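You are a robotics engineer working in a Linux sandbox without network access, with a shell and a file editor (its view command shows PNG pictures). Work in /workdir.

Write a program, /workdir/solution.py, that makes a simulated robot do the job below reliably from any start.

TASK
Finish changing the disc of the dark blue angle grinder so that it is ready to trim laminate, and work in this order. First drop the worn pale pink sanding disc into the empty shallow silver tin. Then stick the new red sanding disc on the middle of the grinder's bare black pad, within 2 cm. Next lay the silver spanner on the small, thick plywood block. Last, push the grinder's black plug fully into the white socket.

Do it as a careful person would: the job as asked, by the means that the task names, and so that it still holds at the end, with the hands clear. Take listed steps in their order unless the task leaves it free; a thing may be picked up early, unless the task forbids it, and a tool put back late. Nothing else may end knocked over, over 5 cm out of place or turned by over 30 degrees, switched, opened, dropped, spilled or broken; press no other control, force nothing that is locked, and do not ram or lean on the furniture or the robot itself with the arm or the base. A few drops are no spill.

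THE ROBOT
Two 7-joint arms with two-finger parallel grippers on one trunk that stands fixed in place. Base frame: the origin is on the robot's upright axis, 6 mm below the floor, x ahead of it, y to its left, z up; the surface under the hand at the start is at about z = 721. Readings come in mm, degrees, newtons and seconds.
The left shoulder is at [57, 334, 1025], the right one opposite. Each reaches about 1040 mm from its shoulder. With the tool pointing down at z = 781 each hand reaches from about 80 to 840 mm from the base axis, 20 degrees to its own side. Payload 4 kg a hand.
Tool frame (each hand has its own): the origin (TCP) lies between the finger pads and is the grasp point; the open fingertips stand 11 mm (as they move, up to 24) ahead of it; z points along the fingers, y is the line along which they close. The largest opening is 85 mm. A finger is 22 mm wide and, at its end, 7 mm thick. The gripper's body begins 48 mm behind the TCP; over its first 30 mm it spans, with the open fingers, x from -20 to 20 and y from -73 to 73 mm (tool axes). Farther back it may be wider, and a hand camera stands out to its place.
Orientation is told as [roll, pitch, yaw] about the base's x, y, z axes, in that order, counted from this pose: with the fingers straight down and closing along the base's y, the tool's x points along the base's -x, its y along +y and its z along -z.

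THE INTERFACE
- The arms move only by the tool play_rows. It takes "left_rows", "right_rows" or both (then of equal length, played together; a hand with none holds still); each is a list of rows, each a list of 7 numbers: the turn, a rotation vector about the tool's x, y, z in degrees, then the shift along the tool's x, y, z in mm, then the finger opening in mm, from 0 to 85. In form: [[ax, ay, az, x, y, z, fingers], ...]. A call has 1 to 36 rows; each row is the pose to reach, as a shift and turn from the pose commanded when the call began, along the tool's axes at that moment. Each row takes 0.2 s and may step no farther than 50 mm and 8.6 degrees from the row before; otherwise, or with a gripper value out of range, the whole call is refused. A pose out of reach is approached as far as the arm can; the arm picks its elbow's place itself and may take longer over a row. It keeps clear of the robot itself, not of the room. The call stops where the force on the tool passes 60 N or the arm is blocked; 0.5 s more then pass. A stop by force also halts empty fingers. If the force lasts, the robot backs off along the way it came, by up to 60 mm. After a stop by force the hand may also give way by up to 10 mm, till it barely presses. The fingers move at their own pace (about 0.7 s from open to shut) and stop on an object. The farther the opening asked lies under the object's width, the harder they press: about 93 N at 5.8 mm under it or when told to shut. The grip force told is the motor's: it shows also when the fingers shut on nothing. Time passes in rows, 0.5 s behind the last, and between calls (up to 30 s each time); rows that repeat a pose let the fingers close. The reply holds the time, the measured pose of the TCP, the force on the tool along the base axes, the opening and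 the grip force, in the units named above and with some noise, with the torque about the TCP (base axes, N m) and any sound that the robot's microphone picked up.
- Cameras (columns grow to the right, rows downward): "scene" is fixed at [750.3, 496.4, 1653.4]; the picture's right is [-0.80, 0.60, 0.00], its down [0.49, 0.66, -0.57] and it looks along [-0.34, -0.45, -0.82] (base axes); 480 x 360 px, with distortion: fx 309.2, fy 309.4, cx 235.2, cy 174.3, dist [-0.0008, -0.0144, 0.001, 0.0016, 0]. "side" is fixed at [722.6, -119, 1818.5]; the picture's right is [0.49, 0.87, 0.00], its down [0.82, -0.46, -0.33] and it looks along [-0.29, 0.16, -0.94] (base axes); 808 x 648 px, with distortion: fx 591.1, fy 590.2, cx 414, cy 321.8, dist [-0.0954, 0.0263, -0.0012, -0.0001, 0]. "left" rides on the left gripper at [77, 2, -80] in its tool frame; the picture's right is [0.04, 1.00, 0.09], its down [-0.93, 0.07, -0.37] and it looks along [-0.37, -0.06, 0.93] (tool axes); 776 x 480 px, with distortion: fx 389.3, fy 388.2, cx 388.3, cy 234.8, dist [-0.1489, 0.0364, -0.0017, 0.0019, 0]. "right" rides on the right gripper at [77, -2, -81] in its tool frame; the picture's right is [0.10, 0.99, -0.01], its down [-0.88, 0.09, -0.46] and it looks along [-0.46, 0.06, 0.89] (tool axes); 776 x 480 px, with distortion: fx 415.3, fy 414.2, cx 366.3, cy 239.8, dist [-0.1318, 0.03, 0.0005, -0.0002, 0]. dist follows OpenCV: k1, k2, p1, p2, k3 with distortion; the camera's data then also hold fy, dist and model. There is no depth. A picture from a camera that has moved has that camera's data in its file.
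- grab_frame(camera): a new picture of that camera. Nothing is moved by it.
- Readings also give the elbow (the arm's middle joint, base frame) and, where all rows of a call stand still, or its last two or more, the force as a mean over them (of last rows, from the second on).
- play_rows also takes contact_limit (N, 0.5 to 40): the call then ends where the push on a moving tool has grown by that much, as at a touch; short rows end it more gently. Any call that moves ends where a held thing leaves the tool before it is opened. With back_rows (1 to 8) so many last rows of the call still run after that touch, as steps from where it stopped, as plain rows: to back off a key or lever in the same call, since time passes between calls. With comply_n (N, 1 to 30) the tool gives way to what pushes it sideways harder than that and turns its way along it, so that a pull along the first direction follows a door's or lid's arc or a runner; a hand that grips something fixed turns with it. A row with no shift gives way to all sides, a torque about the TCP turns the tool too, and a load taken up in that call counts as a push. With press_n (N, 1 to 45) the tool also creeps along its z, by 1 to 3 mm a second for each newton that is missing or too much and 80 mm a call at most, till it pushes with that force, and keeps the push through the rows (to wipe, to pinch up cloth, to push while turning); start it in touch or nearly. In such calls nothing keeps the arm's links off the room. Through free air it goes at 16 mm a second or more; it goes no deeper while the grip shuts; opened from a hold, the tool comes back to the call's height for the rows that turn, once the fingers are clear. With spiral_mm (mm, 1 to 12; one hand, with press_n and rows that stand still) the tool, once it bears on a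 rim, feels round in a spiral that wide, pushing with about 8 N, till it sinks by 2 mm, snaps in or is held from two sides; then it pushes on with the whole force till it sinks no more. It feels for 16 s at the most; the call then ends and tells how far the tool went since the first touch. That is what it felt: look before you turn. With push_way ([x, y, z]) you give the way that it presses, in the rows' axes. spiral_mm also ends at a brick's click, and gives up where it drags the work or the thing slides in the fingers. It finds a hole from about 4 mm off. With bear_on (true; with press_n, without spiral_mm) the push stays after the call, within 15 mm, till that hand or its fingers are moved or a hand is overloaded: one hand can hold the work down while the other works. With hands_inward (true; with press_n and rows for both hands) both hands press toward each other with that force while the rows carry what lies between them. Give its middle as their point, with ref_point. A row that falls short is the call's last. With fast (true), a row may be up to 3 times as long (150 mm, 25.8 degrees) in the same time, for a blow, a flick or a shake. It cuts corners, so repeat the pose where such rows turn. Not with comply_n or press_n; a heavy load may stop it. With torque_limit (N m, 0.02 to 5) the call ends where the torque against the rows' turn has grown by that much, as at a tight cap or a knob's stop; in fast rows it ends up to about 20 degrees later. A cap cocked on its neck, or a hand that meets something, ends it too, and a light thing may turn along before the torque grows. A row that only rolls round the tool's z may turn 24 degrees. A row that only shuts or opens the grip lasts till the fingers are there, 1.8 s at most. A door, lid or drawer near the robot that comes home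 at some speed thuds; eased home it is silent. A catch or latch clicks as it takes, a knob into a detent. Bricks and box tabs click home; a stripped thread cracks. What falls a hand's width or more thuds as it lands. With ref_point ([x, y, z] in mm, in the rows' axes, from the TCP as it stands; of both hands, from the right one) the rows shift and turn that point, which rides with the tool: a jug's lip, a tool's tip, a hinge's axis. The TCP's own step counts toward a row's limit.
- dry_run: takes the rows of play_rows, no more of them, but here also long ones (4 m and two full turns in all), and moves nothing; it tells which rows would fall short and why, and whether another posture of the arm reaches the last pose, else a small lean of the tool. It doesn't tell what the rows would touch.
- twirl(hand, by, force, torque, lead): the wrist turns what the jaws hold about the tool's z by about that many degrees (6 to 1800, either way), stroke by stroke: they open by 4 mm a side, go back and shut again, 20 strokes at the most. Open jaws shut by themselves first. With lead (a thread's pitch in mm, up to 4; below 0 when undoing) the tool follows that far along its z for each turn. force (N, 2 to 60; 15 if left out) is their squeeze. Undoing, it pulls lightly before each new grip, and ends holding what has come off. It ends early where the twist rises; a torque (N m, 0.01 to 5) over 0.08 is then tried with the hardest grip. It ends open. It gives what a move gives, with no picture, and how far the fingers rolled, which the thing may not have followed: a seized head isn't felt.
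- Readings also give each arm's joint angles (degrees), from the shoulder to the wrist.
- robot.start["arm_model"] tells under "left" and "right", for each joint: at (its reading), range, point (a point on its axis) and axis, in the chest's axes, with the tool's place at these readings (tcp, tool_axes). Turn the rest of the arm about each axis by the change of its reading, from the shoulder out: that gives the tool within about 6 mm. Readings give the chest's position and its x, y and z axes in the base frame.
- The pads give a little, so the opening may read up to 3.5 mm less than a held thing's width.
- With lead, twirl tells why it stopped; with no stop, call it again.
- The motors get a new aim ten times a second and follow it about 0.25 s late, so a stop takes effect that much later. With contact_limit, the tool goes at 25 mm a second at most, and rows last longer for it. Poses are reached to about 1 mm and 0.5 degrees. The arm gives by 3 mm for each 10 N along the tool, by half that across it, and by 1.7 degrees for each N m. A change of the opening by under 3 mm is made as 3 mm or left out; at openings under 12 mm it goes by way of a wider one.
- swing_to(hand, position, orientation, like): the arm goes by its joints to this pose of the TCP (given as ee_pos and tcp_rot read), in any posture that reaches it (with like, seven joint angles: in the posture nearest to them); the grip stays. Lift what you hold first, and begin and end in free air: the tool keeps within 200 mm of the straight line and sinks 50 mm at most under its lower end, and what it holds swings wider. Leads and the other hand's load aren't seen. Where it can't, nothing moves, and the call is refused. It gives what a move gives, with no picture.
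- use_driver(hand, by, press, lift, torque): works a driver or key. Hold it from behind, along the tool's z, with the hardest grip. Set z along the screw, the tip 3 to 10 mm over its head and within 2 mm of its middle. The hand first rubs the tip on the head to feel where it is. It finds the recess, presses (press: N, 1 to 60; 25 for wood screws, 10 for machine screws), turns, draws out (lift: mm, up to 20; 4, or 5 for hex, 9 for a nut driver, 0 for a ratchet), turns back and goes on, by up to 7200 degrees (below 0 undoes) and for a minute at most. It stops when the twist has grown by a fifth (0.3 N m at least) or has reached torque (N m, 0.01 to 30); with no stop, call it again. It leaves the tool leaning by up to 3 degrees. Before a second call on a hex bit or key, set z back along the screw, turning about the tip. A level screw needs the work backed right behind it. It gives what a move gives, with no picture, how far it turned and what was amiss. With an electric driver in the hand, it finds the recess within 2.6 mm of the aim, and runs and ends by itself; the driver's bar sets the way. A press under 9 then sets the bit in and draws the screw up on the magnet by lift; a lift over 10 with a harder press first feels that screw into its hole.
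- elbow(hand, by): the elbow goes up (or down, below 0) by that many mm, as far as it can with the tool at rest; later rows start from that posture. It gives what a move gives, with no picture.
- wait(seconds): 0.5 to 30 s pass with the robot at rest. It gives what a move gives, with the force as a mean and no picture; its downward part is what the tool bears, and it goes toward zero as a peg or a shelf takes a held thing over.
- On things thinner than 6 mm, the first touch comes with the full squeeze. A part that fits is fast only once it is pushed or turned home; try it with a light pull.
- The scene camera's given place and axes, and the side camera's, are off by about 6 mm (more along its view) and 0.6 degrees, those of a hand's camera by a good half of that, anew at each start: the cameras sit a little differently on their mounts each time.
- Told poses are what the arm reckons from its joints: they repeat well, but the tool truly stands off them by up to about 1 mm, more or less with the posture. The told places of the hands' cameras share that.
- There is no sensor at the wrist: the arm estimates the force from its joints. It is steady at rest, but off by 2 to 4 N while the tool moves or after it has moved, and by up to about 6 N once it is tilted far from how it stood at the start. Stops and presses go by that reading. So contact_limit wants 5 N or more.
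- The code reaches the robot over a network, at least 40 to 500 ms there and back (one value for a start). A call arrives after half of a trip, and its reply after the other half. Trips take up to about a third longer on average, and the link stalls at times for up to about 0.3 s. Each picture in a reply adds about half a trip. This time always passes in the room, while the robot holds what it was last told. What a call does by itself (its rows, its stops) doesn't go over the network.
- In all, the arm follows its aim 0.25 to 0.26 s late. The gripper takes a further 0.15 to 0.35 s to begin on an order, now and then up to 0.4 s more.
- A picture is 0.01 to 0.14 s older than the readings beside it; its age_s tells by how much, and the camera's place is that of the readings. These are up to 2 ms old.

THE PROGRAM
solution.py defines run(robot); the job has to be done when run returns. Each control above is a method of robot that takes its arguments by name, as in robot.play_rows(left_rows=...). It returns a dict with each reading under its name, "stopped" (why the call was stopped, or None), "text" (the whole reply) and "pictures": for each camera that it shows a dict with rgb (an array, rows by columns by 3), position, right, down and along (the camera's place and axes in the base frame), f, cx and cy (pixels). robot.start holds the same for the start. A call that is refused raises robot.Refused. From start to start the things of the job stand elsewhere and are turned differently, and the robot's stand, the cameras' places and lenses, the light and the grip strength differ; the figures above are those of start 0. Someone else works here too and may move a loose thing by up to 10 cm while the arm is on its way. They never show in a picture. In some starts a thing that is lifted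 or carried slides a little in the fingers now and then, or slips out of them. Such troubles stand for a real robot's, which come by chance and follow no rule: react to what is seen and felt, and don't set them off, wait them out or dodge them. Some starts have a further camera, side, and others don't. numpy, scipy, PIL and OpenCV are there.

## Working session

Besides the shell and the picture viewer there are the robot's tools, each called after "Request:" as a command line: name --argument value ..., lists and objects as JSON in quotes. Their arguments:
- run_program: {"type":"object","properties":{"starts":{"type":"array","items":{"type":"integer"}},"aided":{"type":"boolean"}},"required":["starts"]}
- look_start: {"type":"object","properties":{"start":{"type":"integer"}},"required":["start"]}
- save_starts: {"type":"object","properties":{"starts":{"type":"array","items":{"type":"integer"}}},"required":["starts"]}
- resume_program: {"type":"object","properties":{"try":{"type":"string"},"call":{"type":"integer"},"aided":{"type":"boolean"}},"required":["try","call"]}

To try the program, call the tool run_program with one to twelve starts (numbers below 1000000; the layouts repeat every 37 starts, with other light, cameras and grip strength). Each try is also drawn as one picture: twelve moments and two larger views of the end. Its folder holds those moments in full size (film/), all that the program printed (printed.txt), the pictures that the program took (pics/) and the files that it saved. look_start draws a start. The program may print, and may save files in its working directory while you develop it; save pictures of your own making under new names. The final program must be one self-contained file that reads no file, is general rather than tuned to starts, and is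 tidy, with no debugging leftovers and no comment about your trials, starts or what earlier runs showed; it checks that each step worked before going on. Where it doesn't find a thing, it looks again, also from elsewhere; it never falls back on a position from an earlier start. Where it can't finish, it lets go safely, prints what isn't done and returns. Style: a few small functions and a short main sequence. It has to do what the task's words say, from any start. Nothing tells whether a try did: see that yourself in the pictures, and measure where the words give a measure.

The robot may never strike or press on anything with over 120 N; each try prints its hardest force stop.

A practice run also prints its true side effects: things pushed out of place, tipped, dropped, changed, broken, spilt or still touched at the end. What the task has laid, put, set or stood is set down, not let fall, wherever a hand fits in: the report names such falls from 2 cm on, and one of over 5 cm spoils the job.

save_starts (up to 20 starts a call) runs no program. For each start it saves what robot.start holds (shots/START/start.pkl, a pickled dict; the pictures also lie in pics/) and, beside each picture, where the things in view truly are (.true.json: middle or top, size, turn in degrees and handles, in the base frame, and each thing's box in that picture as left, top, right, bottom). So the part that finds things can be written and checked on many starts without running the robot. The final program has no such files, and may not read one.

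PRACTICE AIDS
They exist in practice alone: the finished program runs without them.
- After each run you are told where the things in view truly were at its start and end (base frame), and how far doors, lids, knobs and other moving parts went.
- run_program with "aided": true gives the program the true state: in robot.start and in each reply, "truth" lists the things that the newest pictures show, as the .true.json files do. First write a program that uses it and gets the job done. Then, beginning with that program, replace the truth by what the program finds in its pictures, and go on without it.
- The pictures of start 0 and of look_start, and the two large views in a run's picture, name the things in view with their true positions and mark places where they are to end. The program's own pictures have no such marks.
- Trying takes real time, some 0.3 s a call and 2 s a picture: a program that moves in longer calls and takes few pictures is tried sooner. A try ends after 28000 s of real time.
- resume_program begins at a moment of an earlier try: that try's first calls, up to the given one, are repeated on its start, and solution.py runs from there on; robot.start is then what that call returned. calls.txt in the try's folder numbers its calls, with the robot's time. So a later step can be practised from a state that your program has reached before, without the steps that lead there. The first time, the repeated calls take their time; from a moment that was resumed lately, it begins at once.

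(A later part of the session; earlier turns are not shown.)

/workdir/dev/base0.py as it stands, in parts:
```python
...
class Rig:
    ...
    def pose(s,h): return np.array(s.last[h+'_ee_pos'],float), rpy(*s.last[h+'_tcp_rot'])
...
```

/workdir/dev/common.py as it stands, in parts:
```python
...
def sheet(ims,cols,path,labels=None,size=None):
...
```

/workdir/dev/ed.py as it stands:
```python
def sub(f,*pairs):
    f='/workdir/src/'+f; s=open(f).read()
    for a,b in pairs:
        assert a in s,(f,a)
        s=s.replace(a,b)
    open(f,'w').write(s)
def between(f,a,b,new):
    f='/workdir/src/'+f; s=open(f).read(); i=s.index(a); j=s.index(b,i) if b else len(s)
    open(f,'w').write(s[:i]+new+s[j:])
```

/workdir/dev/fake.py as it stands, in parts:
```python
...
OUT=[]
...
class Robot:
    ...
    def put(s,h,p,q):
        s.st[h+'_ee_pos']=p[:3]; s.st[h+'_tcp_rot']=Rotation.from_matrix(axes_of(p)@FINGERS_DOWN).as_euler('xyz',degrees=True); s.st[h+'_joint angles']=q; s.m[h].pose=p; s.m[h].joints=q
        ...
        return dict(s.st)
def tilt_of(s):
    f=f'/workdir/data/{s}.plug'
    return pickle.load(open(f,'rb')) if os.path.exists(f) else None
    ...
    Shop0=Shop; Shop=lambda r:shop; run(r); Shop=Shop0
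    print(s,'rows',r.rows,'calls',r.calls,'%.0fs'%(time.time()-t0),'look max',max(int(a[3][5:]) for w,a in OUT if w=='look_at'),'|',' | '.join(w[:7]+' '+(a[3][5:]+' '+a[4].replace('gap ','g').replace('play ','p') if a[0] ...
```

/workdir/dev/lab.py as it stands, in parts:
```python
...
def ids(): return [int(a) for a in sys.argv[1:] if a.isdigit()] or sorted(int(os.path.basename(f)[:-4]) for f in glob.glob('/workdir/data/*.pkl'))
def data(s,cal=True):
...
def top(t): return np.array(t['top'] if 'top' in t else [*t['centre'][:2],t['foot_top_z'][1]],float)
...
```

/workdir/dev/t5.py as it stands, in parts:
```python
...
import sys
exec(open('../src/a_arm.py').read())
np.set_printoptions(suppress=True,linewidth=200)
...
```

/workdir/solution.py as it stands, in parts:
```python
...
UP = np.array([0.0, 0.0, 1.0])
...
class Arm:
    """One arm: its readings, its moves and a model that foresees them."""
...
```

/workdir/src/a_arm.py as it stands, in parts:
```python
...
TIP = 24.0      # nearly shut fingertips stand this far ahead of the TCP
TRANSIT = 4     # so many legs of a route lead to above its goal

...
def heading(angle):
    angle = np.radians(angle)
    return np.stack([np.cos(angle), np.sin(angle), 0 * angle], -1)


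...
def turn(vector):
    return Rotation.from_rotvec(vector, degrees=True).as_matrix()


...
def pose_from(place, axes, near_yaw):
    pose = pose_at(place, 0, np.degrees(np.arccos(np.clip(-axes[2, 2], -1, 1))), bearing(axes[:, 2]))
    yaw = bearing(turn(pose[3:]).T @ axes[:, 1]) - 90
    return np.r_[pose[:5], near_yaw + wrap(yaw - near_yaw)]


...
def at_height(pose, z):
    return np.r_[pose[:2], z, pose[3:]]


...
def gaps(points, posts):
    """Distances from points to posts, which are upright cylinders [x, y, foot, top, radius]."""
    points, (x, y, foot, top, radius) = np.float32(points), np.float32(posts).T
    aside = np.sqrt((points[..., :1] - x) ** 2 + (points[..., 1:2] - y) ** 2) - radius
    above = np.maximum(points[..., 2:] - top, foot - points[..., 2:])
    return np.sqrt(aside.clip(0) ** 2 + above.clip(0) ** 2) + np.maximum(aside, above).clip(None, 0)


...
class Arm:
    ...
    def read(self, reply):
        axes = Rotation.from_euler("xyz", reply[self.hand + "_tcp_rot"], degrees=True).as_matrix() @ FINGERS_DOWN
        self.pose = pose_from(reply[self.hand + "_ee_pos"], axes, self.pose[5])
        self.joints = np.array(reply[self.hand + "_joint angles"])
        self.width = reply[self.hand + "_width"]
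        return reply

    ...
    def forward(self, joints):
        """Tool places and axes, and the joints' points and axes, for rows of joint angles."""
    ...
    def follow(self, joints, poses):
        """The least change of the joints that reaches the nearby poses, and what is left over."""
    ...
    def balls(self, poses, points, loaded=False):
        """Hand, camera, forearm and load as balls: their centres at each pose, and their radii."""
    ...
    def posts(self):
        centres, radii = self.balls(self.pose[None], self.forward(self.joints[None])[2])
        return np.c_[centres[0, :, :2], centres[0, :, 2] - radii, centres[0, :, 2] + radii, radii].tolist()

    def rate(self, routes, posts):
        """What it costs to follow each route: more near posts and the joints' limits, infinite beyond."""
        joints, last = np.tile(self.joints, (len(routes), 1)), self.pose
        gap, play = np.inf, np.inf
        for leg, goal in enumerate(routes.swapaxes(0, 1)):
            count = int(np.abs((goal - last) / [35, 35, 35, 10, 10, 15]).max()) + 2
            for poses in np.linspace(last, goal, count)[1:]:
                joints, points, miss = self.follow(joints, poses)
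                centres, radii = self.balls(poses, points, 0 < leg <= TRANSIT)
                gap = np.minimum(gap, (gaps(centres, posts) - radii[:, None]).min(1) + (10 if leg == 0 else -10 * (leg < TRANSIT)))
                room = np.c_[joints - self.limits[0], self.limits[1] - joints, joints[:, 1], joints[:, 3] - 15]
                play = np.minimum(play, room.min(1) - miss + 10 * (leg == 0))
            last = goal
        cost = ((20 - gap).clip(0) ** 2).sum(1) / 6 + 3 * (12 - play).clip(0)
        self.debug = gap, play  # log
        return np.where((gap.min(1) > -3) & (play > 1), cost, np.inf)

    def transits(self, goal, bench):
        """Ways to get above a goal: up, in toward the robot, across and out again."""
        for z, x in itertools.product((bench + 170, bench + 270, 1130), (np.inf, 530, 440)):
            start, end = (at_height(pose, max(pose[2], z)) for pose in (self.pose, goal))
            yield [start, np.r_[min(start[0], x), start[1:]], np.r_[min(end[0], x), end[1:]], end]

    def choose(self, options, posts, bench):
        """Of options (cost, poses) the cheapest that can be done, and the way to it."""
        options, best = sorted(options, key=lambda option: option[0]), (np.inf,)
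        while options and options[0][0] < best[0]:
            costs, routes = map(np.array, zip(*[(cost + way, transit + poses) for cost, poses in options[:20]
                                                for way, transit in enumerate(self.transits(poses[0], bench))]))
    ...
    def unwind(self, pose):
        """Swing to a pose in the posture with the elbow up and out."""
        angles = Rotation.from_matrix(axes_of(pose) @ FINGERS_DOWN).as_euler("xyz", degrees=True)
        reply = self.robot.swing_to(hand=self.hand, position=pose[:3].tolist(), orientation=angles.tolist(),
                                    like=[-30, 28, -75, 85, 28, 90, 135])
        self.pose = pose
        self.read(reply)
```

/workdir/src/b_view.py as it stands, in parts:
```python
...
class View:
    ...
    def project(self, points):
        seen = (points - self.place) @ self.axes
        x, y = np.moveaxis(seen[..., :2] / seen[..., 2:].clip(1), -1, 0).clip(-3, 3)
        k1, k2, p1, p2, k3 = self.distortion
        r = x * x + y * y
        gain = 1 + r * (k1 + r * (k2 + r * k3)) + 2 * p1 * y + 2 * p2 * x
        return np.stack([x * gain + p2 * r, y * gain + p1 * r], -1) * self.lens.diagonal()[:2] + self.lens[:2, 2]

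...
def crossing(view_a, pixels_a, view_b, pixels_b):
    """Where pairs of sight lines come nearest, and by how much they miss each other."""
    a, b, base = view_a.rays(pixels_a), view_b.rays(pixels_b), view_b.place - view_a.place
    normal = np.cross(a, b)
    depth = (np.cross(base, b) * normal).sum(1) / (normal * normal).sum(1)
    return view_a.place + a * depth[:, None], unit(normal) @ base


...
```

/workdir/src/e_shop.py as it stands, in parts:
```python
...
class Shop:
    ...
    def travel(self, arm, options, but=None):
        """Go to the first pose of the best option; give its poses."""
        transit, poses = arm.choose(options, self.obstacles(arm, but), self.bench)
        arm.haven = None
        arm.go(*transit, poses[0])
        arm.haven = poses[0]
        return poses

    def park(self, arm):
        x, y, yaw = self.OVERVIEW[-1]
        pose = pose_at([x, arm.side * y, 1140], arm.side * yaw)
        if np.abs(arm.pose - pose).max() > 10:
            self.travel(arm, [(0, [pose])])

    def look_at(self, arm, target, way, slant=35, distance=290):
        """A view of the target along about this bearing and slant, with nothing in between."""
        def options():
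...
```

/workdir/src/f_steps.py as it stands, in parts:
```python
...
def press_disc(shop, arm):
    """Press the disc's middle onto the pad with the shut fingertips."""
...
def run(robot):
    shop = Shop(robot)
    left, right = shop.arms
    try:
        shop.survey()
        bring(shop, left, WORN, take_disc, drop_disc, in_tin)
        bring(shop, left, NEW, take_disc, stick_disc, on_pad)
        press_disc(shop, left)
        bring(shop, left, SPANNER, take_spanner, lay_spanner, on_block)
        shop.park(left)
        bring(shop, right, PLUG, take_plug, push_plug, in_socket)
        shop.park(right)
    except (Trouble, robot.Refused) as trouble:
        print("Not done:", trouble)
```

```bash
cd /workdir/dev && python3 - <<'E'
s=open('fake.py').read()
s=s.replace("def tilt_of","""def explain(arm,route,posts):
    q,last=arm.joints[None],arm.pose
    for leg,goal in enumerate(route):
        G=[];M=[];Q=[]
        for p in np.linspace(last,goal,14)[1:]:
            q,pts,miss=arm.follow(q,p[None]); c,rad=arm.balls(p[None],pts,0<leg<=TRANSIT); g=(gaps(c,posts)-rad[:,None])[0]; G.append((round(float(g.min())),*map(int,np.unravel_index(g.argmin(),g.shape)))); M.append(miss[0]); Q.append(q[0])
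        print('      leg',leg,goal.round(),'gap,ball,post',min(G),np.round(posts[min(G)[2]]),'miss %.0f'%max(M),q[0].round(),'minq2 %.0f'%np.min(Q,0)[1])
        last=goal
choose0=Arm.choose
def choose(arm,options,posts,bench):
    options=list(options)
    try: return choose0(arm,options,posts,bench)
    except Trouble:
        if '-x' in sys.argv:
            print(len(options),'options',arm.limits)
            R=np.array([t+p for c,p in options for t in arm.transits(p[0],bench)]); arm.rate(R,posts); g,p=arm.debug
            for i in {np.minimum(g.min(1),p).argmax(),p.argmax()}: print('   route',g[i].min(),p[i]); explain(arm,R[i],posts)
            sys.exit()
        raise
Arm.choose=choose
def tilt_of""",1)
open('fake.py','w').write(s)
E
python3 fake.py 0 -x
```

```text
27 options [[-175. -126. -175.    2. -175. -117. -175.]
 [ 175.  126.  175.  145.  175.  117.  175.]]
   route -16.916793823242188 -38.846399208829965
      leg 0 [ 427.   84. 1130.   51.  -61.  130.] gap,ball,post (56, 20, 2) [   0    0    0 2000   50] miss 0 [ 71.  32.  -2.  98.  68. 102. -44.] minq2 32
      leg 1 [ 427.   84. 1130.   51.  -61.  130.] gap,ball,post (56, 32, 2) [   0    0    0 2000   50] miss 0 [ 71.  32.  -2.  98.  68. 102. -44.] minq2 32
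      leg 2 [ 530.  422. 1130.    0.  -50.   90.] gap,ball,post (60, 20, 11) [ 553.  275.  959. 1003.   71.] miss 1 [ 63. -23.  62. 119.  37.  25.  70.] minq2 -23
      leg 3 [ 579.  422. 1130.    0.  -50.   90.] gap,ball,post (79, 19, 11) [ 553.  275.  959. 1003.   71.] miss 0 [ 79. -20.  79. 113.  35.  23.  72.] minq2 -23
      leg 4 [579. 422. 960.   0. -50.  90.] gap,ball,post (-10, 17, 11) [ 553.  275.  959. 1003.   71.] miss 0 [136. -19. 154. 131.  30. -18.  80.] minq2 -19
      leg 5 [579. 422. 890.   0. -50.  90.] gap,ball,post (-17, 17, 11) [ 553.  275.  959. 1003.   71.] miss 0 [146. -31. 165. 135.  21. -33.  92.] minq2 -31
      leg 6 [560. 422. 843.   0. -50.  90.] gap,ball,post (-9, 17, 11) [ 553.  275.  959. 1003.   71.] miss 0 [148. -39. 169. 139.  19. -45.  97.] minq2 -39
      leg 7 [530. 422. 843.   0. -50.  90.] gap,ball,post (5, 0, 7) [615. 422. 721. 817.  50.] miss 0 [146. -39. 170. 144.  21. -50.  99.] minq2 -39
   route -67.42454528808594 24.30889090200493
      leg 0 [427.  84. 891.  51. -61. 130.] gap,ball,post (55, 17, 5) [522. -55. 721. 834.  52.] miss 0 [ 72.  59.  -2. 102.  66.  89. -73.] minq2 59
      leg 1 [427.  84. 891.  51. -61. 130.] gap,ball,post (69, 17, 5) [522. -55. 721. 834.  52.] miss 0 [ 72.  59.  -2. 102.  66.  89. -73.] minq2 59
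      leg 2 [592. 394. 960.  38. -32. 140.] gap,ball,post (-53, 5, 11) [ 553.  275.  959. 1003.   71.] miss 0 [ 21.  27.   5. 112.  74.  45. -34.] minq2 27
      leg 3 [592. 394. 960.  38. -32. 140.] gap,ball,post (-28, 5, 11) [ 553.  275.  959. 1003.   71.] miss 0 [ 21.  27.   5. 112.  74.  45. -34.] minq2 27
      leg 4 [592. 394. 960.  38. -32. 140.] gap,ball,post (-28, 5, 11) [ 553.  275.  959. 1003.   71.] miss 0 [ 21.  27.   5. 112.  74.  45. -34.] minq2 27
      leg 5 [592. 394. 890.  38. -32. 140.] gap,ball,post (-66, 14, 11) [ 553.  275.  959. 1003.   71.] miss 0 [ 22.  36.   7. 116.  85.  41. -51.] minq2 28
      leg 6 [580. 380. 843.  38. -32. 140.] gap,ball,post (-67, 13, 10) [553. 275. 721. 998.  46.] miss 0 [ 25.  42.   7. 118.  91.  41. -64.] minq2 36
      leg 7 [560. 357. 843.  38. -32. 140.] gap,ball,post (-67, 13, 10) [553. 275. 721. 998.  46.] miss 0 [ 28.  42.   6. 120.  88.  44. -65.] minq2 42
```

```bash
cd /workdir/dev && python3 - <<'E'
from ed import *
sub('a_arm.py',("self.limits[1] - joints, joints[:, 1], joints[:, 3] - 15]","self.limits[1] - joints, joints[:, 1].clip(8), joints[:, 3] - 15]"))
E
python3 fake.py 0 -v -x; python3 fake.py
```

```text
   look_at choose left [ 487. -150.  993.    0.   -0.   80.] cost 10 gap 50 (12) play 19
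   look_at choose left [419. -93. 993.   0.  -0.  20.] cost 6 gap 128 (8) play 20
   look_at choose left [435.  -5. 993.  -0.  -0. -40.] cost 2 gap 128 (8) play 29
   take_disc choose left [406. -97. 956.  29. -80. 110.] cost 44 gap 6 (5) play 13
   drop_disc choose left [717. -24. 895.   0. -30.  90.] cost 2 gap 17 (9) play 17
   look_at choose left [626. -67. 908.   5. -14.  20.] cost 63 gap 55 (5) play 31
   look_at choose left [626. -67. 908.   5. -14.  20.] cost 26 gap 55 (5) play 31
   look_at choose left [662.   7. 937.  -0.  -0. -20.] cost 15 gap 55 (5) play 9
   look_at choose left [389. 153. 947.  -0.  -0. -20.] cost 5 gap 57 (12) play 18
   look_at choose left [405.  65. 947.   0.  -0.  40.] cost 3 gap 64 (12) play 35
   look_at choose left [518.  45. 947.   0.   0. 120.] cost 6 gap 85 (5) play 35
   take_disc choose left [393.  55. 920.  51. -61. 130.] cost 66 gap 7 (6) play 22
   stick_disc choose left [570. 448. 936. -32. -56.  60.] cost 57 gap 7 (7) play 7
   look_at choose left [528. 421. 999.   0.  -0.   0.] cost 18 gap 34 (12) play 8
   look_at choose left [ 609.  376. 1016.  -15.    3.   80.] cost 33 gap 15 (12) play 8
   look_at choose left [686. 363. 999.   0.   0. 140.] cost 22 gap 15 (12) play 8
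   press_disc choose left [615. 422. 902.  -0.   0. 210.] cost 33 gap 12 (9) play 8
   look_at choose left [694.  95. 900. -13.  -7. 120.] cost 57 gap 16 (12) play 2
   look_at choose left [587. 103. 883.   0.  -0.  20.] cost 43 gap 29 (12) play 4
   look_at choose left [587. 103. 883.   0.  -0.  20.] cost 44 gap 29 (12) play 4
   take_spanner choose left [668. 132. 859.   4.  -7. -13.] cost 52 gap 17 (0) play 1
   lay_spanner choose left [375. 263. 872.   1.  -8. -35.] cost 93 gap 1 (12) play 4
   look_at choose left [294. 295. 896.  -0.  -0. -20.] cost 16 gap 60 (12) play 8
   look_at choose left [333. 187. 896.   0.  -0.  60.] cost 15 gap 72 (3) play 8
   look_at choose left [423. 187. 896.   0.   0. 120.] cost 23 gap 16 (12) play 8
   park choose left [ 400.  500. 1140.    0.   -0.   30.] cost 15 gap 24 (12) play 8
   look_at choose right [ 400. -430.  908.   -0.   -0.  -20.] cost 15 gap 112 (14) play 10
   look_at choose right [ 469. -373.  908.   -0.   -0.  -80.] cost 6 gap 112 (14) play 23
   look_at choose right [ 573. -461.  908.   -0.    0. -180.] cost 2 gap 112 (14) play 27
   look_at choose right [ 500. -549.  908.    0.    0. -260.] cost 7 gap 153 (0) play 32
   take_plug choose right [ 476. -474.  881.   12.   -7. -123.] cost 20 gap 21 (0) play 19
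   push_plug choose right [ 400. -367.  856.    0.   -0. -173.] cost 50 gap 30 (14) play 17
   look_at choose right [ 316. -336.  956.   -0.   -0.  -20.] cost 26 gap 95 (4) play 8
   look_at choose right [ 384. -279.  956.   -0.   -0.  -80.] cost 19 gap 95 (4) play 8
   look_at choose right [ 489. -367.  956.   -0.    0. -180.] cost 4 gap 160 (14) play 12
   look_at choose right [ 416. -455.  956.    0.    0. -260.] cost 7 gap 161 (14) play 15
   park choose right [ 400. -500. 1140.    0.   -0.  -30.] cost 33 gap 163 (14) play 1
0 rows 881 calls 85 19s look max 63 | take_di 44 g6 (5) p13 | drop_di 2 g17 (9) p17 | take_di 66 g7 (6) p22 | stick_d 57 g7 (7) p7 | press_d 33 g12 (9) p8 | take_sp 52 g17 (0) p1 | lay_spa 93 g1 (12) p4 | take_pl 20 g21 (0) p19 | push_pl 50 g30 (14) p17
0 rows 881 calls 85 18s look max 63 | take_di 44 g6 (5) p13 | drop_di 2 g17 (9) p17 | take_di 66 g7 (6) p22 | stick_d 57 g7 (7) p7 | press_d 33 g12 (9) p8 | take_sp 52 g17 (0) p1 | lay_spa 93 g1 (12) p4 | take_pl 20 g21 (0) p19 | push_pl 50 g30 (14) p17
Not done: the left arm has no free way there
1 rows 581 calls 60 10s look max 71 | take_di 41 g6 (5) p22 | drop_di 1 g18 (9) p12 | take_di 72 g7 (6) p33 | stick_d 59 g7 (7) p9 | press_d 45 g12 (9) p7 | take_sp 3 g20 (0) p16 | lay_spa 4 g16 (13) p13
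Not done: the right arm has no free way there
2 rows 781 calls 74 17s look max 119 | take_di 45 g6 (5) p24 | drop_di 1 g18 (9) p18 | take_di 85 g7 (6) p24 | stick_d 57 g7 (7) p7 | press_d 31 g12 (9) p8 | bring TROUBLE spanner | take_pl 18 g23 (0) p25 | push_pl 63 g29 (14) p25
3 rows 748 calls 74 16s look max 90 | take_di 30 g9 (5) p19 | drop_di 26 g22 (9) p23 | take_di 82 g10 (6) p16 | stick_d 71 g7 (7) p2 | press_d 41 g11 (9) p11 | bring TROUBLE spanner | take_pl 15 g24 (5) p20 | push_pl 56 g32 (14) p20Traceback (most recent call last):
  File "/workdir/dev/fake.py", line 61, in <module>
    shop.stands={WORN:th(WORN,'wood stain tin'),NEW:th(NEW,'small wax polish tin')}
                      ~~^^^^^^^^^^^^^^^^^^^^^^^
  File "/workdir/dev/fake.py", line 55, in th
    def th(k,n,scale=None,dz=0): t=T[n]; return Thing(k,top(t)+dz*UP,turn(UP*t['yaw']),scale or t['size'][0]/np.ptp(k.outline[:,0]))
                                   ~^^^
KeyError: 'wood stain tin'
```

```bash
cd /workdir/dev && python3 - <<'E'
from ed import *
between('a_arm.py',"    def rate(","    def choose(",'''    def rate(self, routes, posts):
        """What it costs to follow each route: more near posts and the joints' limits, infinite beyond.
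        An upper arm that comes upright costs too, since the shoulder may flip there."""
        joints, last = np.tile(self.joints, (len(routes), 1)), self.pose
        gap = play = slant = np.inf
        for leg, goal in enumerate(routes.swapaxes(0, 1)):
            count = int(np.abs((goal - last) / [35, 35, 35, 10, 10, 15]).max()) + 2
            for poses in np.linspace(last, goal, count)[1:]:
                joints, points, miss = self.follow(joints, poses)
                centres, radii = self.balls(poses, points, leg <= TRANSIT)
                at_start = 15 * (np.abs(poses - self.pose).max(1) < 20)
                gap = np.minimum(gap, (gaps(centres, posts) - radii[:, None]).min(1) + at_start[:, None] - 10 * (leg < TRANSIT))
                room = np.c_[joints - self.limits[0], self.limits[1] - joints, joints[:, 3] - 8]
                play, slant = np.minimum(play, room.min(1) - miss + at_start), np.minimum(slant, np.abs(joints[:, 1]))
            last = goal
        cost = ((20 - gap).clip(0) ** 2).sum(1) / 6 + 3 * (12 - play).clip(0) + 5 * (12 - slant).clip(0)
        self.debug = gap, play  # log
        return np.where((gap.min(1) > -3) & (play > -1), cost, np.inf)

    def transits(self, goal, bench):
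        """Ways to get above a goal: straight, or along a lane across the bench, also with the tool upright."""
        for z in (bench + 170, bench + 270, 1130):
            start, end = (at_height(pose, max(pose[2], z)) for pose in (self.pose, goal))
            yield [start, start, end, end]
            for x, lean in ((540, 1), (450, 1), (500, 0), (440, 0)):
                yield [start, *(np.r_[x, pose[1:3], lean * pose[3:5], pose[5]] for pose in (start, end)), end]

''')
sub('e_shop.py',('''            self.travel(arm, [(0, [pose])])
''','''            self.travel(arm, [(0, [pose])])
        if not arm.load and np.abs(arm.joints - ELBOW_OUT)[1:3].max() > 40:
            arm.unwind(pose)
'''))
sub('a_arm.py',("like=[-30, 28, -75, 85, 28, 90, 135]","like=ELBOW_OUT"),("TRANSIT = 4 ","ELBOW_OUT = [-30, 28, -75, 85, 28, 90, 135]\nTRANSIT = 4 "))
sub('f_steps.py',("        press_disc(shop, left)\n","        press_disc(shop, left)\n        shop.park(left)\n"))
s=open('fake.py').read()
s=s.replace("def explain","""    def swing_to(s,hand,position,orientation,like):
        m=s.m[hand]; q=np.array([like],float); pl,ax,_,_=m.forward(q)
        for p in np.linspace(pose_from(pl[0],ax[0],0),m.pose,20): q,_,_=m.follow(q,p[None])
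        OUT.append(('swing',('TROUBLE',str(m.joints[:3].round())))); s.put(hand,m.pose,q[0]); return dict(s.st)
def explain""",1).replace("'TROUBLE '+a[1]","'!'+a[1]")
s=s.replace("    shop.stands={","""    if 'wood stain tin' not in T: t=T['used sanding disc']; T['wood stain tin']=dict(t,centre=t['centre']+20*sc*heading(T['socket']['yaw']-80),size=np.multiply(t['size'],1.085))
    if 'small wax polish tin' not in T: t=T['new coarse disc']; T['small wax polish tin']=dict(t,size=np.multiply(t['size'],.72))
    shop.stands={""")
open('fake.py','w').write(s)
E
(python3 fake.py $(seq 0 17) > /tmp/f1 2>&1 &  python3 fake.py $(seq 18 36) > /tmp/f2 2>&1; wait); cat /tmp/f1 /tmp/f2
```

```text
Not done: the left arm has no free way there
0 rows 380 calls 45 36s look max 74 | take_di 44 g6 (5) p14 | drop_di 2 g17 (9) p25 | take_di 66 g7 (6) p23 | stick_d 94 g7 (7) p10 | bring !new disc | bring !new disc | bring !new disc | bring !new disc | bring !new disc
1 rows 985 calls 88 23s look max 71 | take_di 41 g6 (5) p22 | drop_di 1 g18 (9) p19 | take_di 72 g7 (6) p33 | stick_d 54 g7 (7) p20 | press_d 25 g12 (9) p37 | swing ![-47.  10. -25.] | take_sp 2 g20 (0) p23 | lay_spa 5 g16 (13) p23 | take_pl 13 g23 (0) p20 | push_pl 53 g30 (14) p20
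Not done: the left arm has no free way there
2 rows 406 calls 41 19s look max 70 | take_di 45 g6 (5) p24 | drop_di 1 g18 (9) p25 | take_di 85 g7 (6) p24 | stick_d 43 g7 (7) p10 | press_d 19 g12 (9) p22
3 rows 771 calls 76 53s look max 81 | take_di 30 g9 (5) p19 | drop_di 28 g22 (9) p23 | take_di 82 g10 (6) p18 | stick_d 37 g7 (7) p21 | press_d 36 g11 (9) p16 | swing ![-47.  10. -25.] | bring !spanner | take_pl 15 g24 (5) p41 | push_pl 56 g32 (14) p41 | swing ![-53.  11. -33.]
4 rows 979 calls 90 20s look max 69 | take_di 49 g7 (5) p25 | drop_di 1 g18 (9) p22 | take_di 104 g9 (6) p35 | bring !new disc | stick_d 67 g7 (10) p18 | press_d 48 g11 (9) p13 | swing ![-48.  11. -26.] | take_sp 2 g19 (0) p18 | lay_spa 3 g16 (13) p18 | take_pl 74 g2 (14) p16 | push_pl 76 g29 (14) p16
5 rows 998 calls 87 30s look max 66 | take_di 32 g8 (5) p20 | drop_di 5 g23 (9) p23 | take_di 73 g9 (6) p29 | stick_d 61 g5 (7) p17 | press_d 29 g12 (9) p15 | swing ![-34.   9.  -9.] | take_sp 108 g1 (10) p10 | lay_spa 95 g-0 (12) p10 | take_pl 78 g18 (5) p28 | push_pl 160 g23 (5) p27
6 rows 972 calls 87 29s look max 80 | take_di 44 g6 (5) p30 | drop_di 6 g16 (9) p18 | take_di 67 g9 (6) p34 | stick_d 41 g7 (7) p17 | press_d 19 g12 (9) p14 | take_sp 24 g17 (0) p20 | lay_spa 33 g9 (5) p29 | take_pl 20 g23 (0) p19 | push_pl 81 g30 (14) p19
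7 rows 972 calls 89 16s look max 70 | take_di 50 g7 (5) p27 | drop_di 2 g19 (9) p25 | take_di 55 g7 (6) p25 | stick_d 81 g6 (12) p19 | press_d 43 g11 (9) p13 | swing ![-48.  11. -27.] | take_sp 14 g18 (0) p17 | lay_spa 8 g15 (14) p17 | take_pl 0 g22 (0) p14 | push_pl 0 g29 (15) p12
8 rows 952 calls 89 25s look max 80 | take_di 34 g8 (5) p21 | drop_di 8 g23 (9) p25 | take_di 67 g7 (6) p27 | stick_d 208 g-3 (11) p9 | press_d 70 g11 (9) p9 | swing ![-53.  11. -33.] | take_sp 30 g18 (0) p10 | lay_spa 18 g14 (13) p10 | take_pl 13 g25 (0) p20 | push_pl 52 g32 (14) p19
9 rows 939 calls 86 21s look max 70 | take_di 45 g6 (5) p25 | drop_di 1 g18 (9) p21 | take_di 73 g7 (6) p24 | stick_d 39 g7 (7) p15 | press_d 19 g12 (9) p44 | take_sp 1 g19 (0) p29 | lay_spa 82 g10 (11) p29 | swing ![-53.  11. -34.] | take_pl 88 g13 (5) p15 | push_pl 53 g31 (14) p13
Not done: the left arm has no free way there
10 rows 443 calls 43 7s look max 62 | take_di 41 g6 (5) p17 | drop_di 2 g17 (9) p27 | take_di 67 g7 (6) p22 | stick_d 115 g6 (7) p10 | press_d 27 g12 (9) p21
11 rows 904 calls 86 13s look max 63 | take_di 51 g9 (5) p24 | drop_di 1 g18 (9) p36 | take_di 75 g9 (6) p24 | stick_d 155 g1 (12) p16 | press_d 68 g11 (9) p6 | swing ![30. 19. 82.] | take_sp 1 g20 (0) p32 | lay_spa 3 g16 (14) p24 | take_pl 44 g19 (0) p17 | push_pl 27 g31 (15) p28
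Not done: the left arm has no free way there
12 rows 554 calls 65 47s look max 72 | take_di 40 g7 (5) p21 | drop_di 2 g17 (9) p20 | take_di 97 g7 (6) p22 | stick_d 39 g7 (7) p13 | press_d 19 g12 (9) p44 | swing ![-50.  11. -29.] | take_sp 29 g16 (13) p17 | bring !spanner | bring !spanner | bring !spanner | bring !spanner | bring !spanner | bring !spanner
Not done: the left arm has no free way there
13 rows 396 calls 42 8s look max 79 | take_di 30 g9 (5) p20 | drop_di 9 g21 (5) p13 | take_di 48 g10 (6) p31 | stick_d 56 g6 (7) p13 | press_d 37 g11 (9) p15
14 rows 995 calls 88 16s look max 60 | take_di 40 g7 (5) p18 | drop_di 4 g16 (9) p27 | take_di 47 g7 (6) p28 | stick_d 108 g6 (7) p10 | press_d 22 g12 (9) p16 | swing ![ 98. -35.  79.] | take_sp 0 g20 (0) p13 | lay_spa 25 g12 (11) p13 | take_pl 51 g14 (5) p18 | push_pl 56 g30 (14) p19
15 rows 928 calls 86 13s look max 71 | take_di 49 g7 (5) p25 | drop_di 1 g18 (9) p28 | take_di 102 g7 (6) p25 | stick_d 39 g7 (7) p15 | press_d 22 g12 (9) p25 | take_sp 1 g20 (0) p12 | lay_spa 6 g16 (13) p12 | take_pl 21 g11 (14) p20 | push_pl 33 g29 (14) p18
16 rows 931 calls 86 15s look max 59 | take_di 45 g6 (5) p24 | drop_di 5 g17 (5) p34 | take_di 60 g7 (6) p26 | stick_d 39 g7 (7) p14 | press_d 19 g12 (9) p47 | swing ![-53.  11. -34.] | take_sp 47 g6 (12) p12 | lay_spa 57 g3 (12) p14 | take_pl 33 g22 (0) p19 | push_pl 4 g31 (14) p30
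17 rows 976 calls 88 16s look max 65 | take_di 43 g6 (5) p21 | drop_di 2 g17 (9) p31 | take_di 73 g7 (6) p32 | stick_d 107 g1 (12) p16 | press_d 43 g11 (9) p27 | swing ![-42.  10. -19.] | take_sp 3 g16 (5) p18 | lay_spa 3 g16 (14) p29 | take_pl 48 g16 (5) p34 | push_pl 91 g31 (15) p34
18 rows 943 calls 89 29s look max 97 | take_di 31 g9 (5) p21 | drop_di 26 g15 (9) p31 | take_di 67 g7 (6) p19 | stick_d 185 g-2 (11) p6 | press_d 76 g10 (9) p34 | take_sp 25 g18 (0) p22 | lay_spa 14 g14 (13) p24 | take_pl 52 g19 (5) p4 | push_pl 49 g33 (14) p3
Not done: the right arm has no free way there
19 rows 974 calls 90 27s look max 99 | take_di 42 g14 (5) p26 | drop_di 20 g10 (9) p20 | take_di 58 g10 (6) p21 | stick_d 47 g7 (7) p14 | press_d 32 g12 (9) p17 | swing ![-48.  11. -27.] | take_sp 38 g18 (0) p16 | lay_spa 20 g13 (13) p16 | take_pl 10 g26 (0) p9 | push_pl 9 g33 (14) p10
20 rows 912 calls 86 38s look max 60 | take_di 43 g6 (5) p21 | drop_di 3 g17 (9) p23 | take_di 115 g7 (6) p32 | stick_d 89 g7 (7) p11 | press_d 56 g11 (9) p14 | swing ![ 6. 10. 41.] | take_sp 21 g17 (0) p26 | lay_spa 11 g14 (13) p26 | take_pl 52 g12 (5) p20 | push_pl 34 g29 (14) p20
Not done: the left arm has no free way there
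21 rows 411 calls 41 21s look max 49 | take_di 44 g6 (5) p16 | drop_di 1 g18 (9) p26 | take_di 73 g7 (6) p32 | stick_d 64 g7 (7) p7 | press_d 22 g12 (9) p19
22 rows 903 calls 86 20s look max 74 | take_di 29 g10 (5) p13 | drop_di 6 g21 (9) p16 | take_di 46 g10 (6) p24 | stick_d 61 g5 (7) p17 | press_d 19 g12 (9) p13 | swing ![-43.  10. -20.] | take_sp 8 g13 (5) p24 | lay_spa 8 g15 (5) p24 | take_pl 8 g25 (0) p31 | push_pl 29 g33 (15) p31
23 rows 858 calls 77 36s look max 46 | take_di 48 g5 (5) p14 | drop_di 1 g18 (5) p24 | take_di 49 g7 (6) p26 | stick_d 109 g1 (11) p14 | press_d 28 g12 (9) p28 | take_sp 1 g20 (0) p25 | lay_spa 5 g16 (13) p29 | swing ![-45.  10. -23.] | bring !plug | swing ![-46.  10. -24.]
Not done: the left arm has no free way there
24 rows 414 calls 41 14s look max 80 | take_di 45 g13 (5) p14 | drop_di 12 g12 (9) p21 | take_di 48 g9 (6) p22 | stick_d 66 g5 (7) p17 | press_d 19 g12 (9) p18
Not done: the left arm has no free way there
25 rows 143 calls 23 12s look max 62 | take_di 37 g7 (5) p25 | bring !worn disc | bring !worn disc | bring !worn disc | bring !worn disc | bring !worn disc | bring !worn disc
Not done: the left arm has no free way there
26 rows 423 calls 42 14s look max 77 | take_di 35 g8 (5) p19 | drop_di 8 g22 (9) p12 | take_di 55 g7 (6) p18 | stick_d 65 g5 (7) p15 | press_d 19 g12 (9) p18
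Not done: the left arm has no free way there
27 rows 400 calls 41 12s look max 62 | take_di 58 g8 (5) p23 | drop_di 1 g18 (9) p35 | take_di 69 g9 (6) p28 | stick_d 60 g7 (7) p17 | press_d 27 g12 (9) p23
Not done: the left arm has no free way there
28 rows 456 calls 43 10s look max 63 | take_di 44 g6 (5) p24 | drop_di 1 g18 (9) p33 | take_di 78 g7 (6) p22 | stick_d 102 g5 (7) p12 | press_d 34 g12 (9) p19
Not done: the left arm has no free way there
29 rows 513 calls 64 54s look max 84 | take_di 35 g8 (5) p16 | drop_di 26 g23 (9) p12 | take_di 85 g9 (6) p20 | stick_d 37 g7 (7) p15 | press_d 19 g12 (9) p18 | swing ![-53.  11. -33.] | take_sp 108 g2 (12) p13 | bring !spanner | bring !spanner | bring !spanner | bring !spanner | bring !spanner | bring !spanner
Not done: the left arm has no free way there
30 rows 143 calls 23 4s look max 61 | take_di 39 g7 (5) p25 | bring !worn disc | bring !worn disc | bring !worn disc | bring !worn disc | bring !worn disc | bring !worn disc
31 rows 939 calls 86 11s look max 70 | take_di 49 g7 (5) p27 | drop_di 1 g18 (9) p21 | take_di 75 g9 (6) p35 | stick_d 41 g7 (7) p15 | press_d 19 g12 (9) p28 | swing ![-54.  12. -35.] | take_sp 33 g12 (10) p16 | lay_spa 12 g14 (13) p20 | take_pl 4 g23 (0) p16 | push_pl 16 g30 (14) p14
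32 rows 948 calls 88 15s look max 46 | take_di 50 g7 (5) p18 | drop_di 2 g19 (9) p28 | take_di 75 g7 (6) p26 | stick_d 39 g7 (7) p13 | press_d 22 g12 (9) p36 | take_sp 10 g19 (0) p11 | lay_spa 19 g11 (13) p22 | take_pl 2 g22 (0) p18 | push_pl 8 g29 (15) p18
33 rows 940 calls 87 17s look max 66 | take_di 41 g6 (5) p27 | drop_di 6 g17 (9) p38 | take_di 90 g9 (6) p32 | stick_d 41 g7 (7) p21 | press_d 19 g12 (9) p23 | take_sp 17 g10 (5) p26 | lay_spa 4 g16 (14) p26 | take_pl 130 g14 (0) p1 | push_pl 26 g25 (5) p7
34 rows 944 calls 87 17s look max 94 | take_di 46 g5 (5) p26 | drop_di 22 g18 (5) p16 | take_di 79 g7 (6) p27 | stick_d 104 g6 (7) p3 | press_d 21 g12 (9) p15 | take_sp 39 g16 (0) p25 | lay_spa 20 g13 (14) p27 | take_pl 82 g11 (0) p20 | push_pl 41 g29 (15) p21
Not done: the left arm has no free way there
35 rows 402 calls 41 8s look max 93 | take_di 36 g8 (5) p21 | drop_di 28 g22 (9) p16 | take_di 79 g9 (6) p21 | stick_d 48 g7 (7) p14 | press_d 22 g12 (9) p25
36 rows 896 calls 87 15s look max 74 | take_di 48 g7 (5) p26 | drop_di 2 g17 (9) p20 | take_di 79 g9 (6) p28 | stick_d 151 g-1 (11) p9 | press_d 73 g10 (9) p12 | swing ![ 7. 10. 42.] | take_sp 1 g20 (0) p30 | lay_spa 3 g16 (13) p33 | take_pl 19 g20 (0) p18 | push_pl 57 g30 (14) p18
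```

```bash
cd /workdir/dev && for s in 13 25 12; do python3 fake.py $s -x | tail -n +3 | cut -c1-170; done
```

```text
   route 22.85150146484375 -2.056213721758725
      leg 0 [ 726.  459. 1000.    4.   -7.   30.] gap,ball,post (32, 13, 12) [ 661.  260. 1076. 1126.   81.] miss 0 [-12.  51.  -7.  37.   8.  85. 158.] minq2 51
      leg 1 [ 500.  459. 1000.    0.   -0.   30.] gap,ball,post (32, 13, 12) [ 661.  260. 1076. 1126.   81.] miss 0 [-23.  23. -10.  86.   4.  71. 163.] minq2 23
      leg 2 [ 500.  500. 1140.    0.   -0.   30.] gap,ball,post (101, 0, 17) [528. 450. 807. 885.  40.] miss 0 [-26.  23.  -9.  61.   3.  96. 169.] minq2 22
      leg 3 [ 400.  500. 1140.    0.   -0.   30.] gap,ball,post (164, 11, 12) [ 661.  260. 1076. 1126.   81.] miss 2 [-33.   9.  -8.  79.   1.  92. 175.] minq2 9
      leg 4 [ 400.  500. 1140.    0.   -0.   30.] gap,ball,post (223, 11, 12) [ 661.  260. 1076. 1126.   81.] miss 2 [-34.   9.  -9.  79.   1.  92. 175.] minq2 9
   route 14.74090576171875 -11.838763409578743
      leg 0 [ 504. -211.  970.    0.  -85.   90.] gap,ball,post (63, 1, 5) [ 588. -208.  776.  897.   56.] miss 0 [ 66.  61. -18.  82. 108.  89. -49.] minq2 61
      leg 1 [ 504. -211.  970.    0.  -85.   90.] gap,ball,post (57, 21, 5) [ 588. -208.  776.  897.   56.] miss 0 [ 66.  61. -18.  82. 108.  89. -49.] minq2 61
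      leg 2 [ 779. -237.  946.  -28.  -28.   45.] gap,ball,post (25, 21, 9) [ 798. -256.  776.  828.   66.] miss 3 [ 35.  78. -62.   4.  57.  60.  97.] minq2 54
      leg 3 [ 779. -237.  946.  -28.  -28.   45.] gap,ball,post (25, 21, 9) [ 798. -256.  776.  828.   66.] miss 6 [ 36.  78. -62.   2.  57.  61.  98.] minq2 78
      leg 4 [ 779. -237.  945.  -28.  -28.   45.] gap,ball,post (24, 21, 9) [ 798. -256.  776.  828.   66.] miss 6 [ 36.  78. -62.   2.  57.  61.  98.] minq2 78
      leg 5 [ 779. -237.  880.  -28.  -28.   45.] gap,ball,post (30, 0, 9) [ 798. -256.  776.  828.   66.] miss 0 [ 30.  79. -60.  19.  59.  51.  89.] minq2 78
   route -33.631072998046875 -10.660086094078899
      leg 0 [ 504. -211.  970.    0.  -85.   90.] gap,ball,post (63, 1, 5) [ 588. -208.  776.  897.   56.] miss 0 [ 66.  61. -18.  82. 108.  89. -49.] minq2 61
      leg 1 [ 450. -211.  970.    0.  -85.   90.] gap,ball,post (39, 30, 4) [  57 -334    0 1090   55] miss 0 [ 70.  60. -20.  84. 105.  94. -51.] minq2 60
      leg 2 [ 450. -237.  946.  -28.  -28.   45.] gap,ball,post (-9, 22, 5) [ 588. -208.  776.  897.   56.] miss 0 [ 32.  44. -47.  90.  80.  39.  16.] minq2 43
      leg 3 [ 779. -237.  946.  -28.  -28.   45.] gap,ball,post (-23, 23, 5) [ 588. -208.  776.  897.   56.] miss 2 [ 35.  78. -64.   4.  59.  61.  97.] minq2 46
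      leg 4 [ 779. -237.  945.  -28.  -28.   45.] gap,ball,post (24, 21, 9) [ 798. -256.  776.  828.   66.] miss 5 [ 36.  78. -65.   2.  59.  61.  98.] minq2 78
      leg 5 [ 779. -237.  880.  -28.  -28.   45.] gap,ball,post (30, 0, 9) [ 798. -256.  776.  828.   66.] miss 0 [ 30.  80. -62.  19.  61.  51.  88.] minq2 78
   route -55.046844482421875 17.124325553878002
      leg 0 [700.  79. 891.  15.  -5.  72.] gap,ball,post (27, 4, 13) [ 644.  195.  961. 1006.   72.] miss 0 [ 22.  68. -34.  25.  46.  95.  73.] minq2 68
      leg 1 [700.  79. 891.  15.  -5.  72.] gap,ball,post (27, 4, 13) [ 644.  195.  961. 1006.   72.] miss 0 [ 22.  68. -34.  25.  46.  95.  73.] minq2 68
      leg 2 [490. 216. 891.  -0.  -0. -31.] gap,ball,post (-45, 29, 12) [ 644.  195.  721. 1001.   46.] miss 0 [-25.  48. -69.  99.  48.  68. 153.] minq2 48
      leg 3 [490. 216. 891.  -0.  -0. -31.] gap,ball,post (32, 29, 12) [ 644.  195.  721. 1001.   46.] miss 0 [-25.  48. -69.  99.  48.  68. 153.] minq2 48
      leg 4 [490. 216. 871.  -0.  -0. -31.] gap,ball,post (32, 29, 12) [ 644.  195.  721. 1001.   46.] miss 0 [-24.  49. -67. 100.  50.  66. 152.] minq2 48
      leg 5 [490. 216. 777.  -0.  -0. -31.] gap,ball,post (16, 0, 14) [490. 216. 721. 737.  77.] miss 0 [-20.  57. -59. 105.  60.  56. 145.] minq2 50
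   route -27.16217803955078 17.124325553878002
      leg 0 [700.  79. 891.  15.  -5.  72.] gap,ball,post (27, 4, 13) [ 644.  195.  961. 1006.   72.] miss 0 [ 22.  68. -34.  25.  46.  95.  73.] minq2 68
      leg 1 [500.  79. 891.   0.  -0.  72.] gap,ball,post (-17, 29, 12) [ 644.  195.  721. 1001.   46.] miss 0 [  3.  44. -47.  86.  34.  65.  51.] minq2 44
      leg 2 [500. 216. 891.  -0.  -0. -31.] gap,ball,post (16, 29, 12) [ 644.  195.  721. 1001.   46.] miss 0 [-25.  52. -74.  97.  53.  73. 151.] minq2 44
      leg 3 [490. 216. 891.  -0.  -0. -31.] gap,ball,post (23, 29, 12) [ 644.  195.  721. 1001.   46.] miss 0 [-26.  52. -74.  99.  52.  72. 150.] minq2 52
      leg 4 [490. 216. 871.  -0.  -0. -31.] gap,ball,post (32, 29, 12) [ 644.  195.  721. 1001.   46.] miss 0 [-25.  53. -73. 100.  54.  70. 148.] minq2 52
      leg 5 [490. 216. 777.  -0.  -0. -31.] gap,ball,post (16, 0, 14) [490. 216. 721. 737.  77.] miss 0 [-22.  61. -64. 105.  65.  61. 142.] minq2 54
```

```bash
cd /workdir/dev && cat > v2.py <<'E'
exec(open('lab.py').read())
sv,V,T,z=data(11); print(z,T['grinder pad face'],T['socket']['yaw'])
sheet([sv[i].rgb for i in (0,1,4,3)],2,'/tmp/a.png')
E
python3 v2.py
```

```text
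711.0 {'name': 'grinder pad face', 'top': [681.0, 441.0, 807.0], 'size': [98.0, 98.0], 'yaw': 89.0} 89.0
```

View /tmp/a.png

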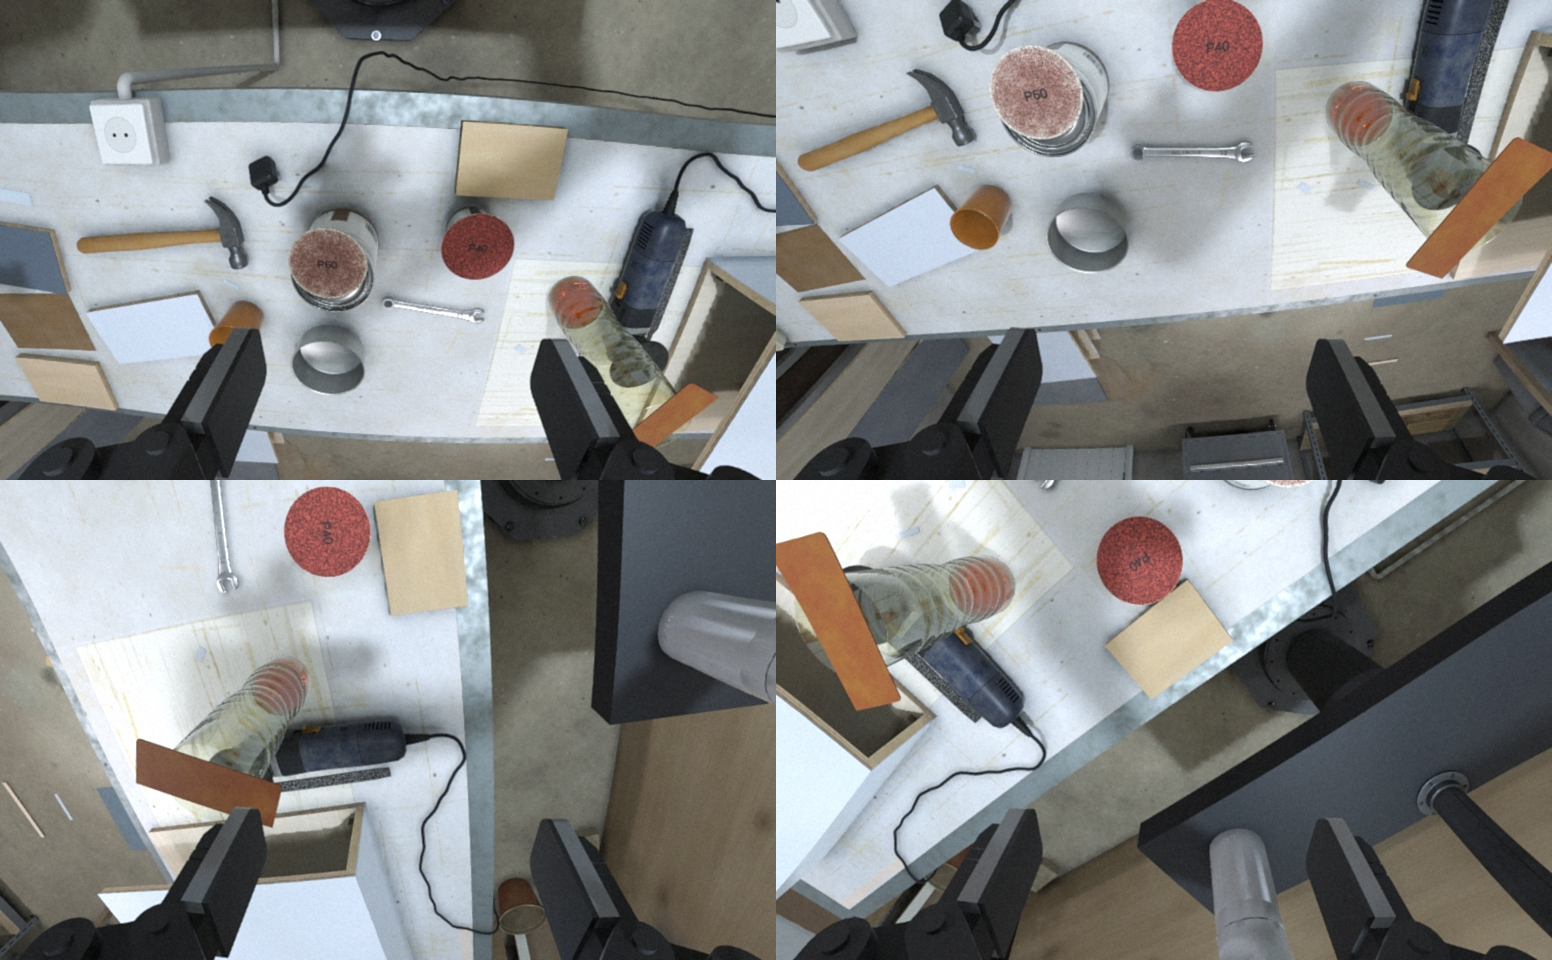

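```bash
cd /workdir/dev && cat > v3.py <<'E'
exec(open('lab.py').read())
sv,V,T,z=data(11)
P,m=crossing(sv[4],[[356,400],[365,325],[100,411]],sv[3],[[92,286],[157,237],[0,0]]); print(P,m)
ims=[]
for s in ids():
    sv,V,T,z=data(s); pad=top(T['grinder pad face']); sc=T['grinder pad face']['size'][0]/100; R=turn(UP*(T['socket']['yaw']-90)); v=sv[4]; im=v.rgb.copy()
    rel=(P[:2]-[681,441,711])@turn(UP*-1)/.98
    if s==0: print(rel)
    for p in v.project(rel*sc@R.T+[*pad[:2],z]): cv2.circle(im,tuple(int(x) for x in p),7,(255,0,0),2)
    ims.append(im)
sheet(ims,4,'/tmp/a.png',ids(),(440,272))
E
python3 v3.py
```

```text
[[ 553.51  618.89  829.63]
 [ 543.38  579.98  702.45]
 [ 497.63  240.45 1171.  ]] [ -3.48   0.55 -94.86]
[[-133.24  179.22  121.05]
 [-142.88  139.34   -8.73]]
```

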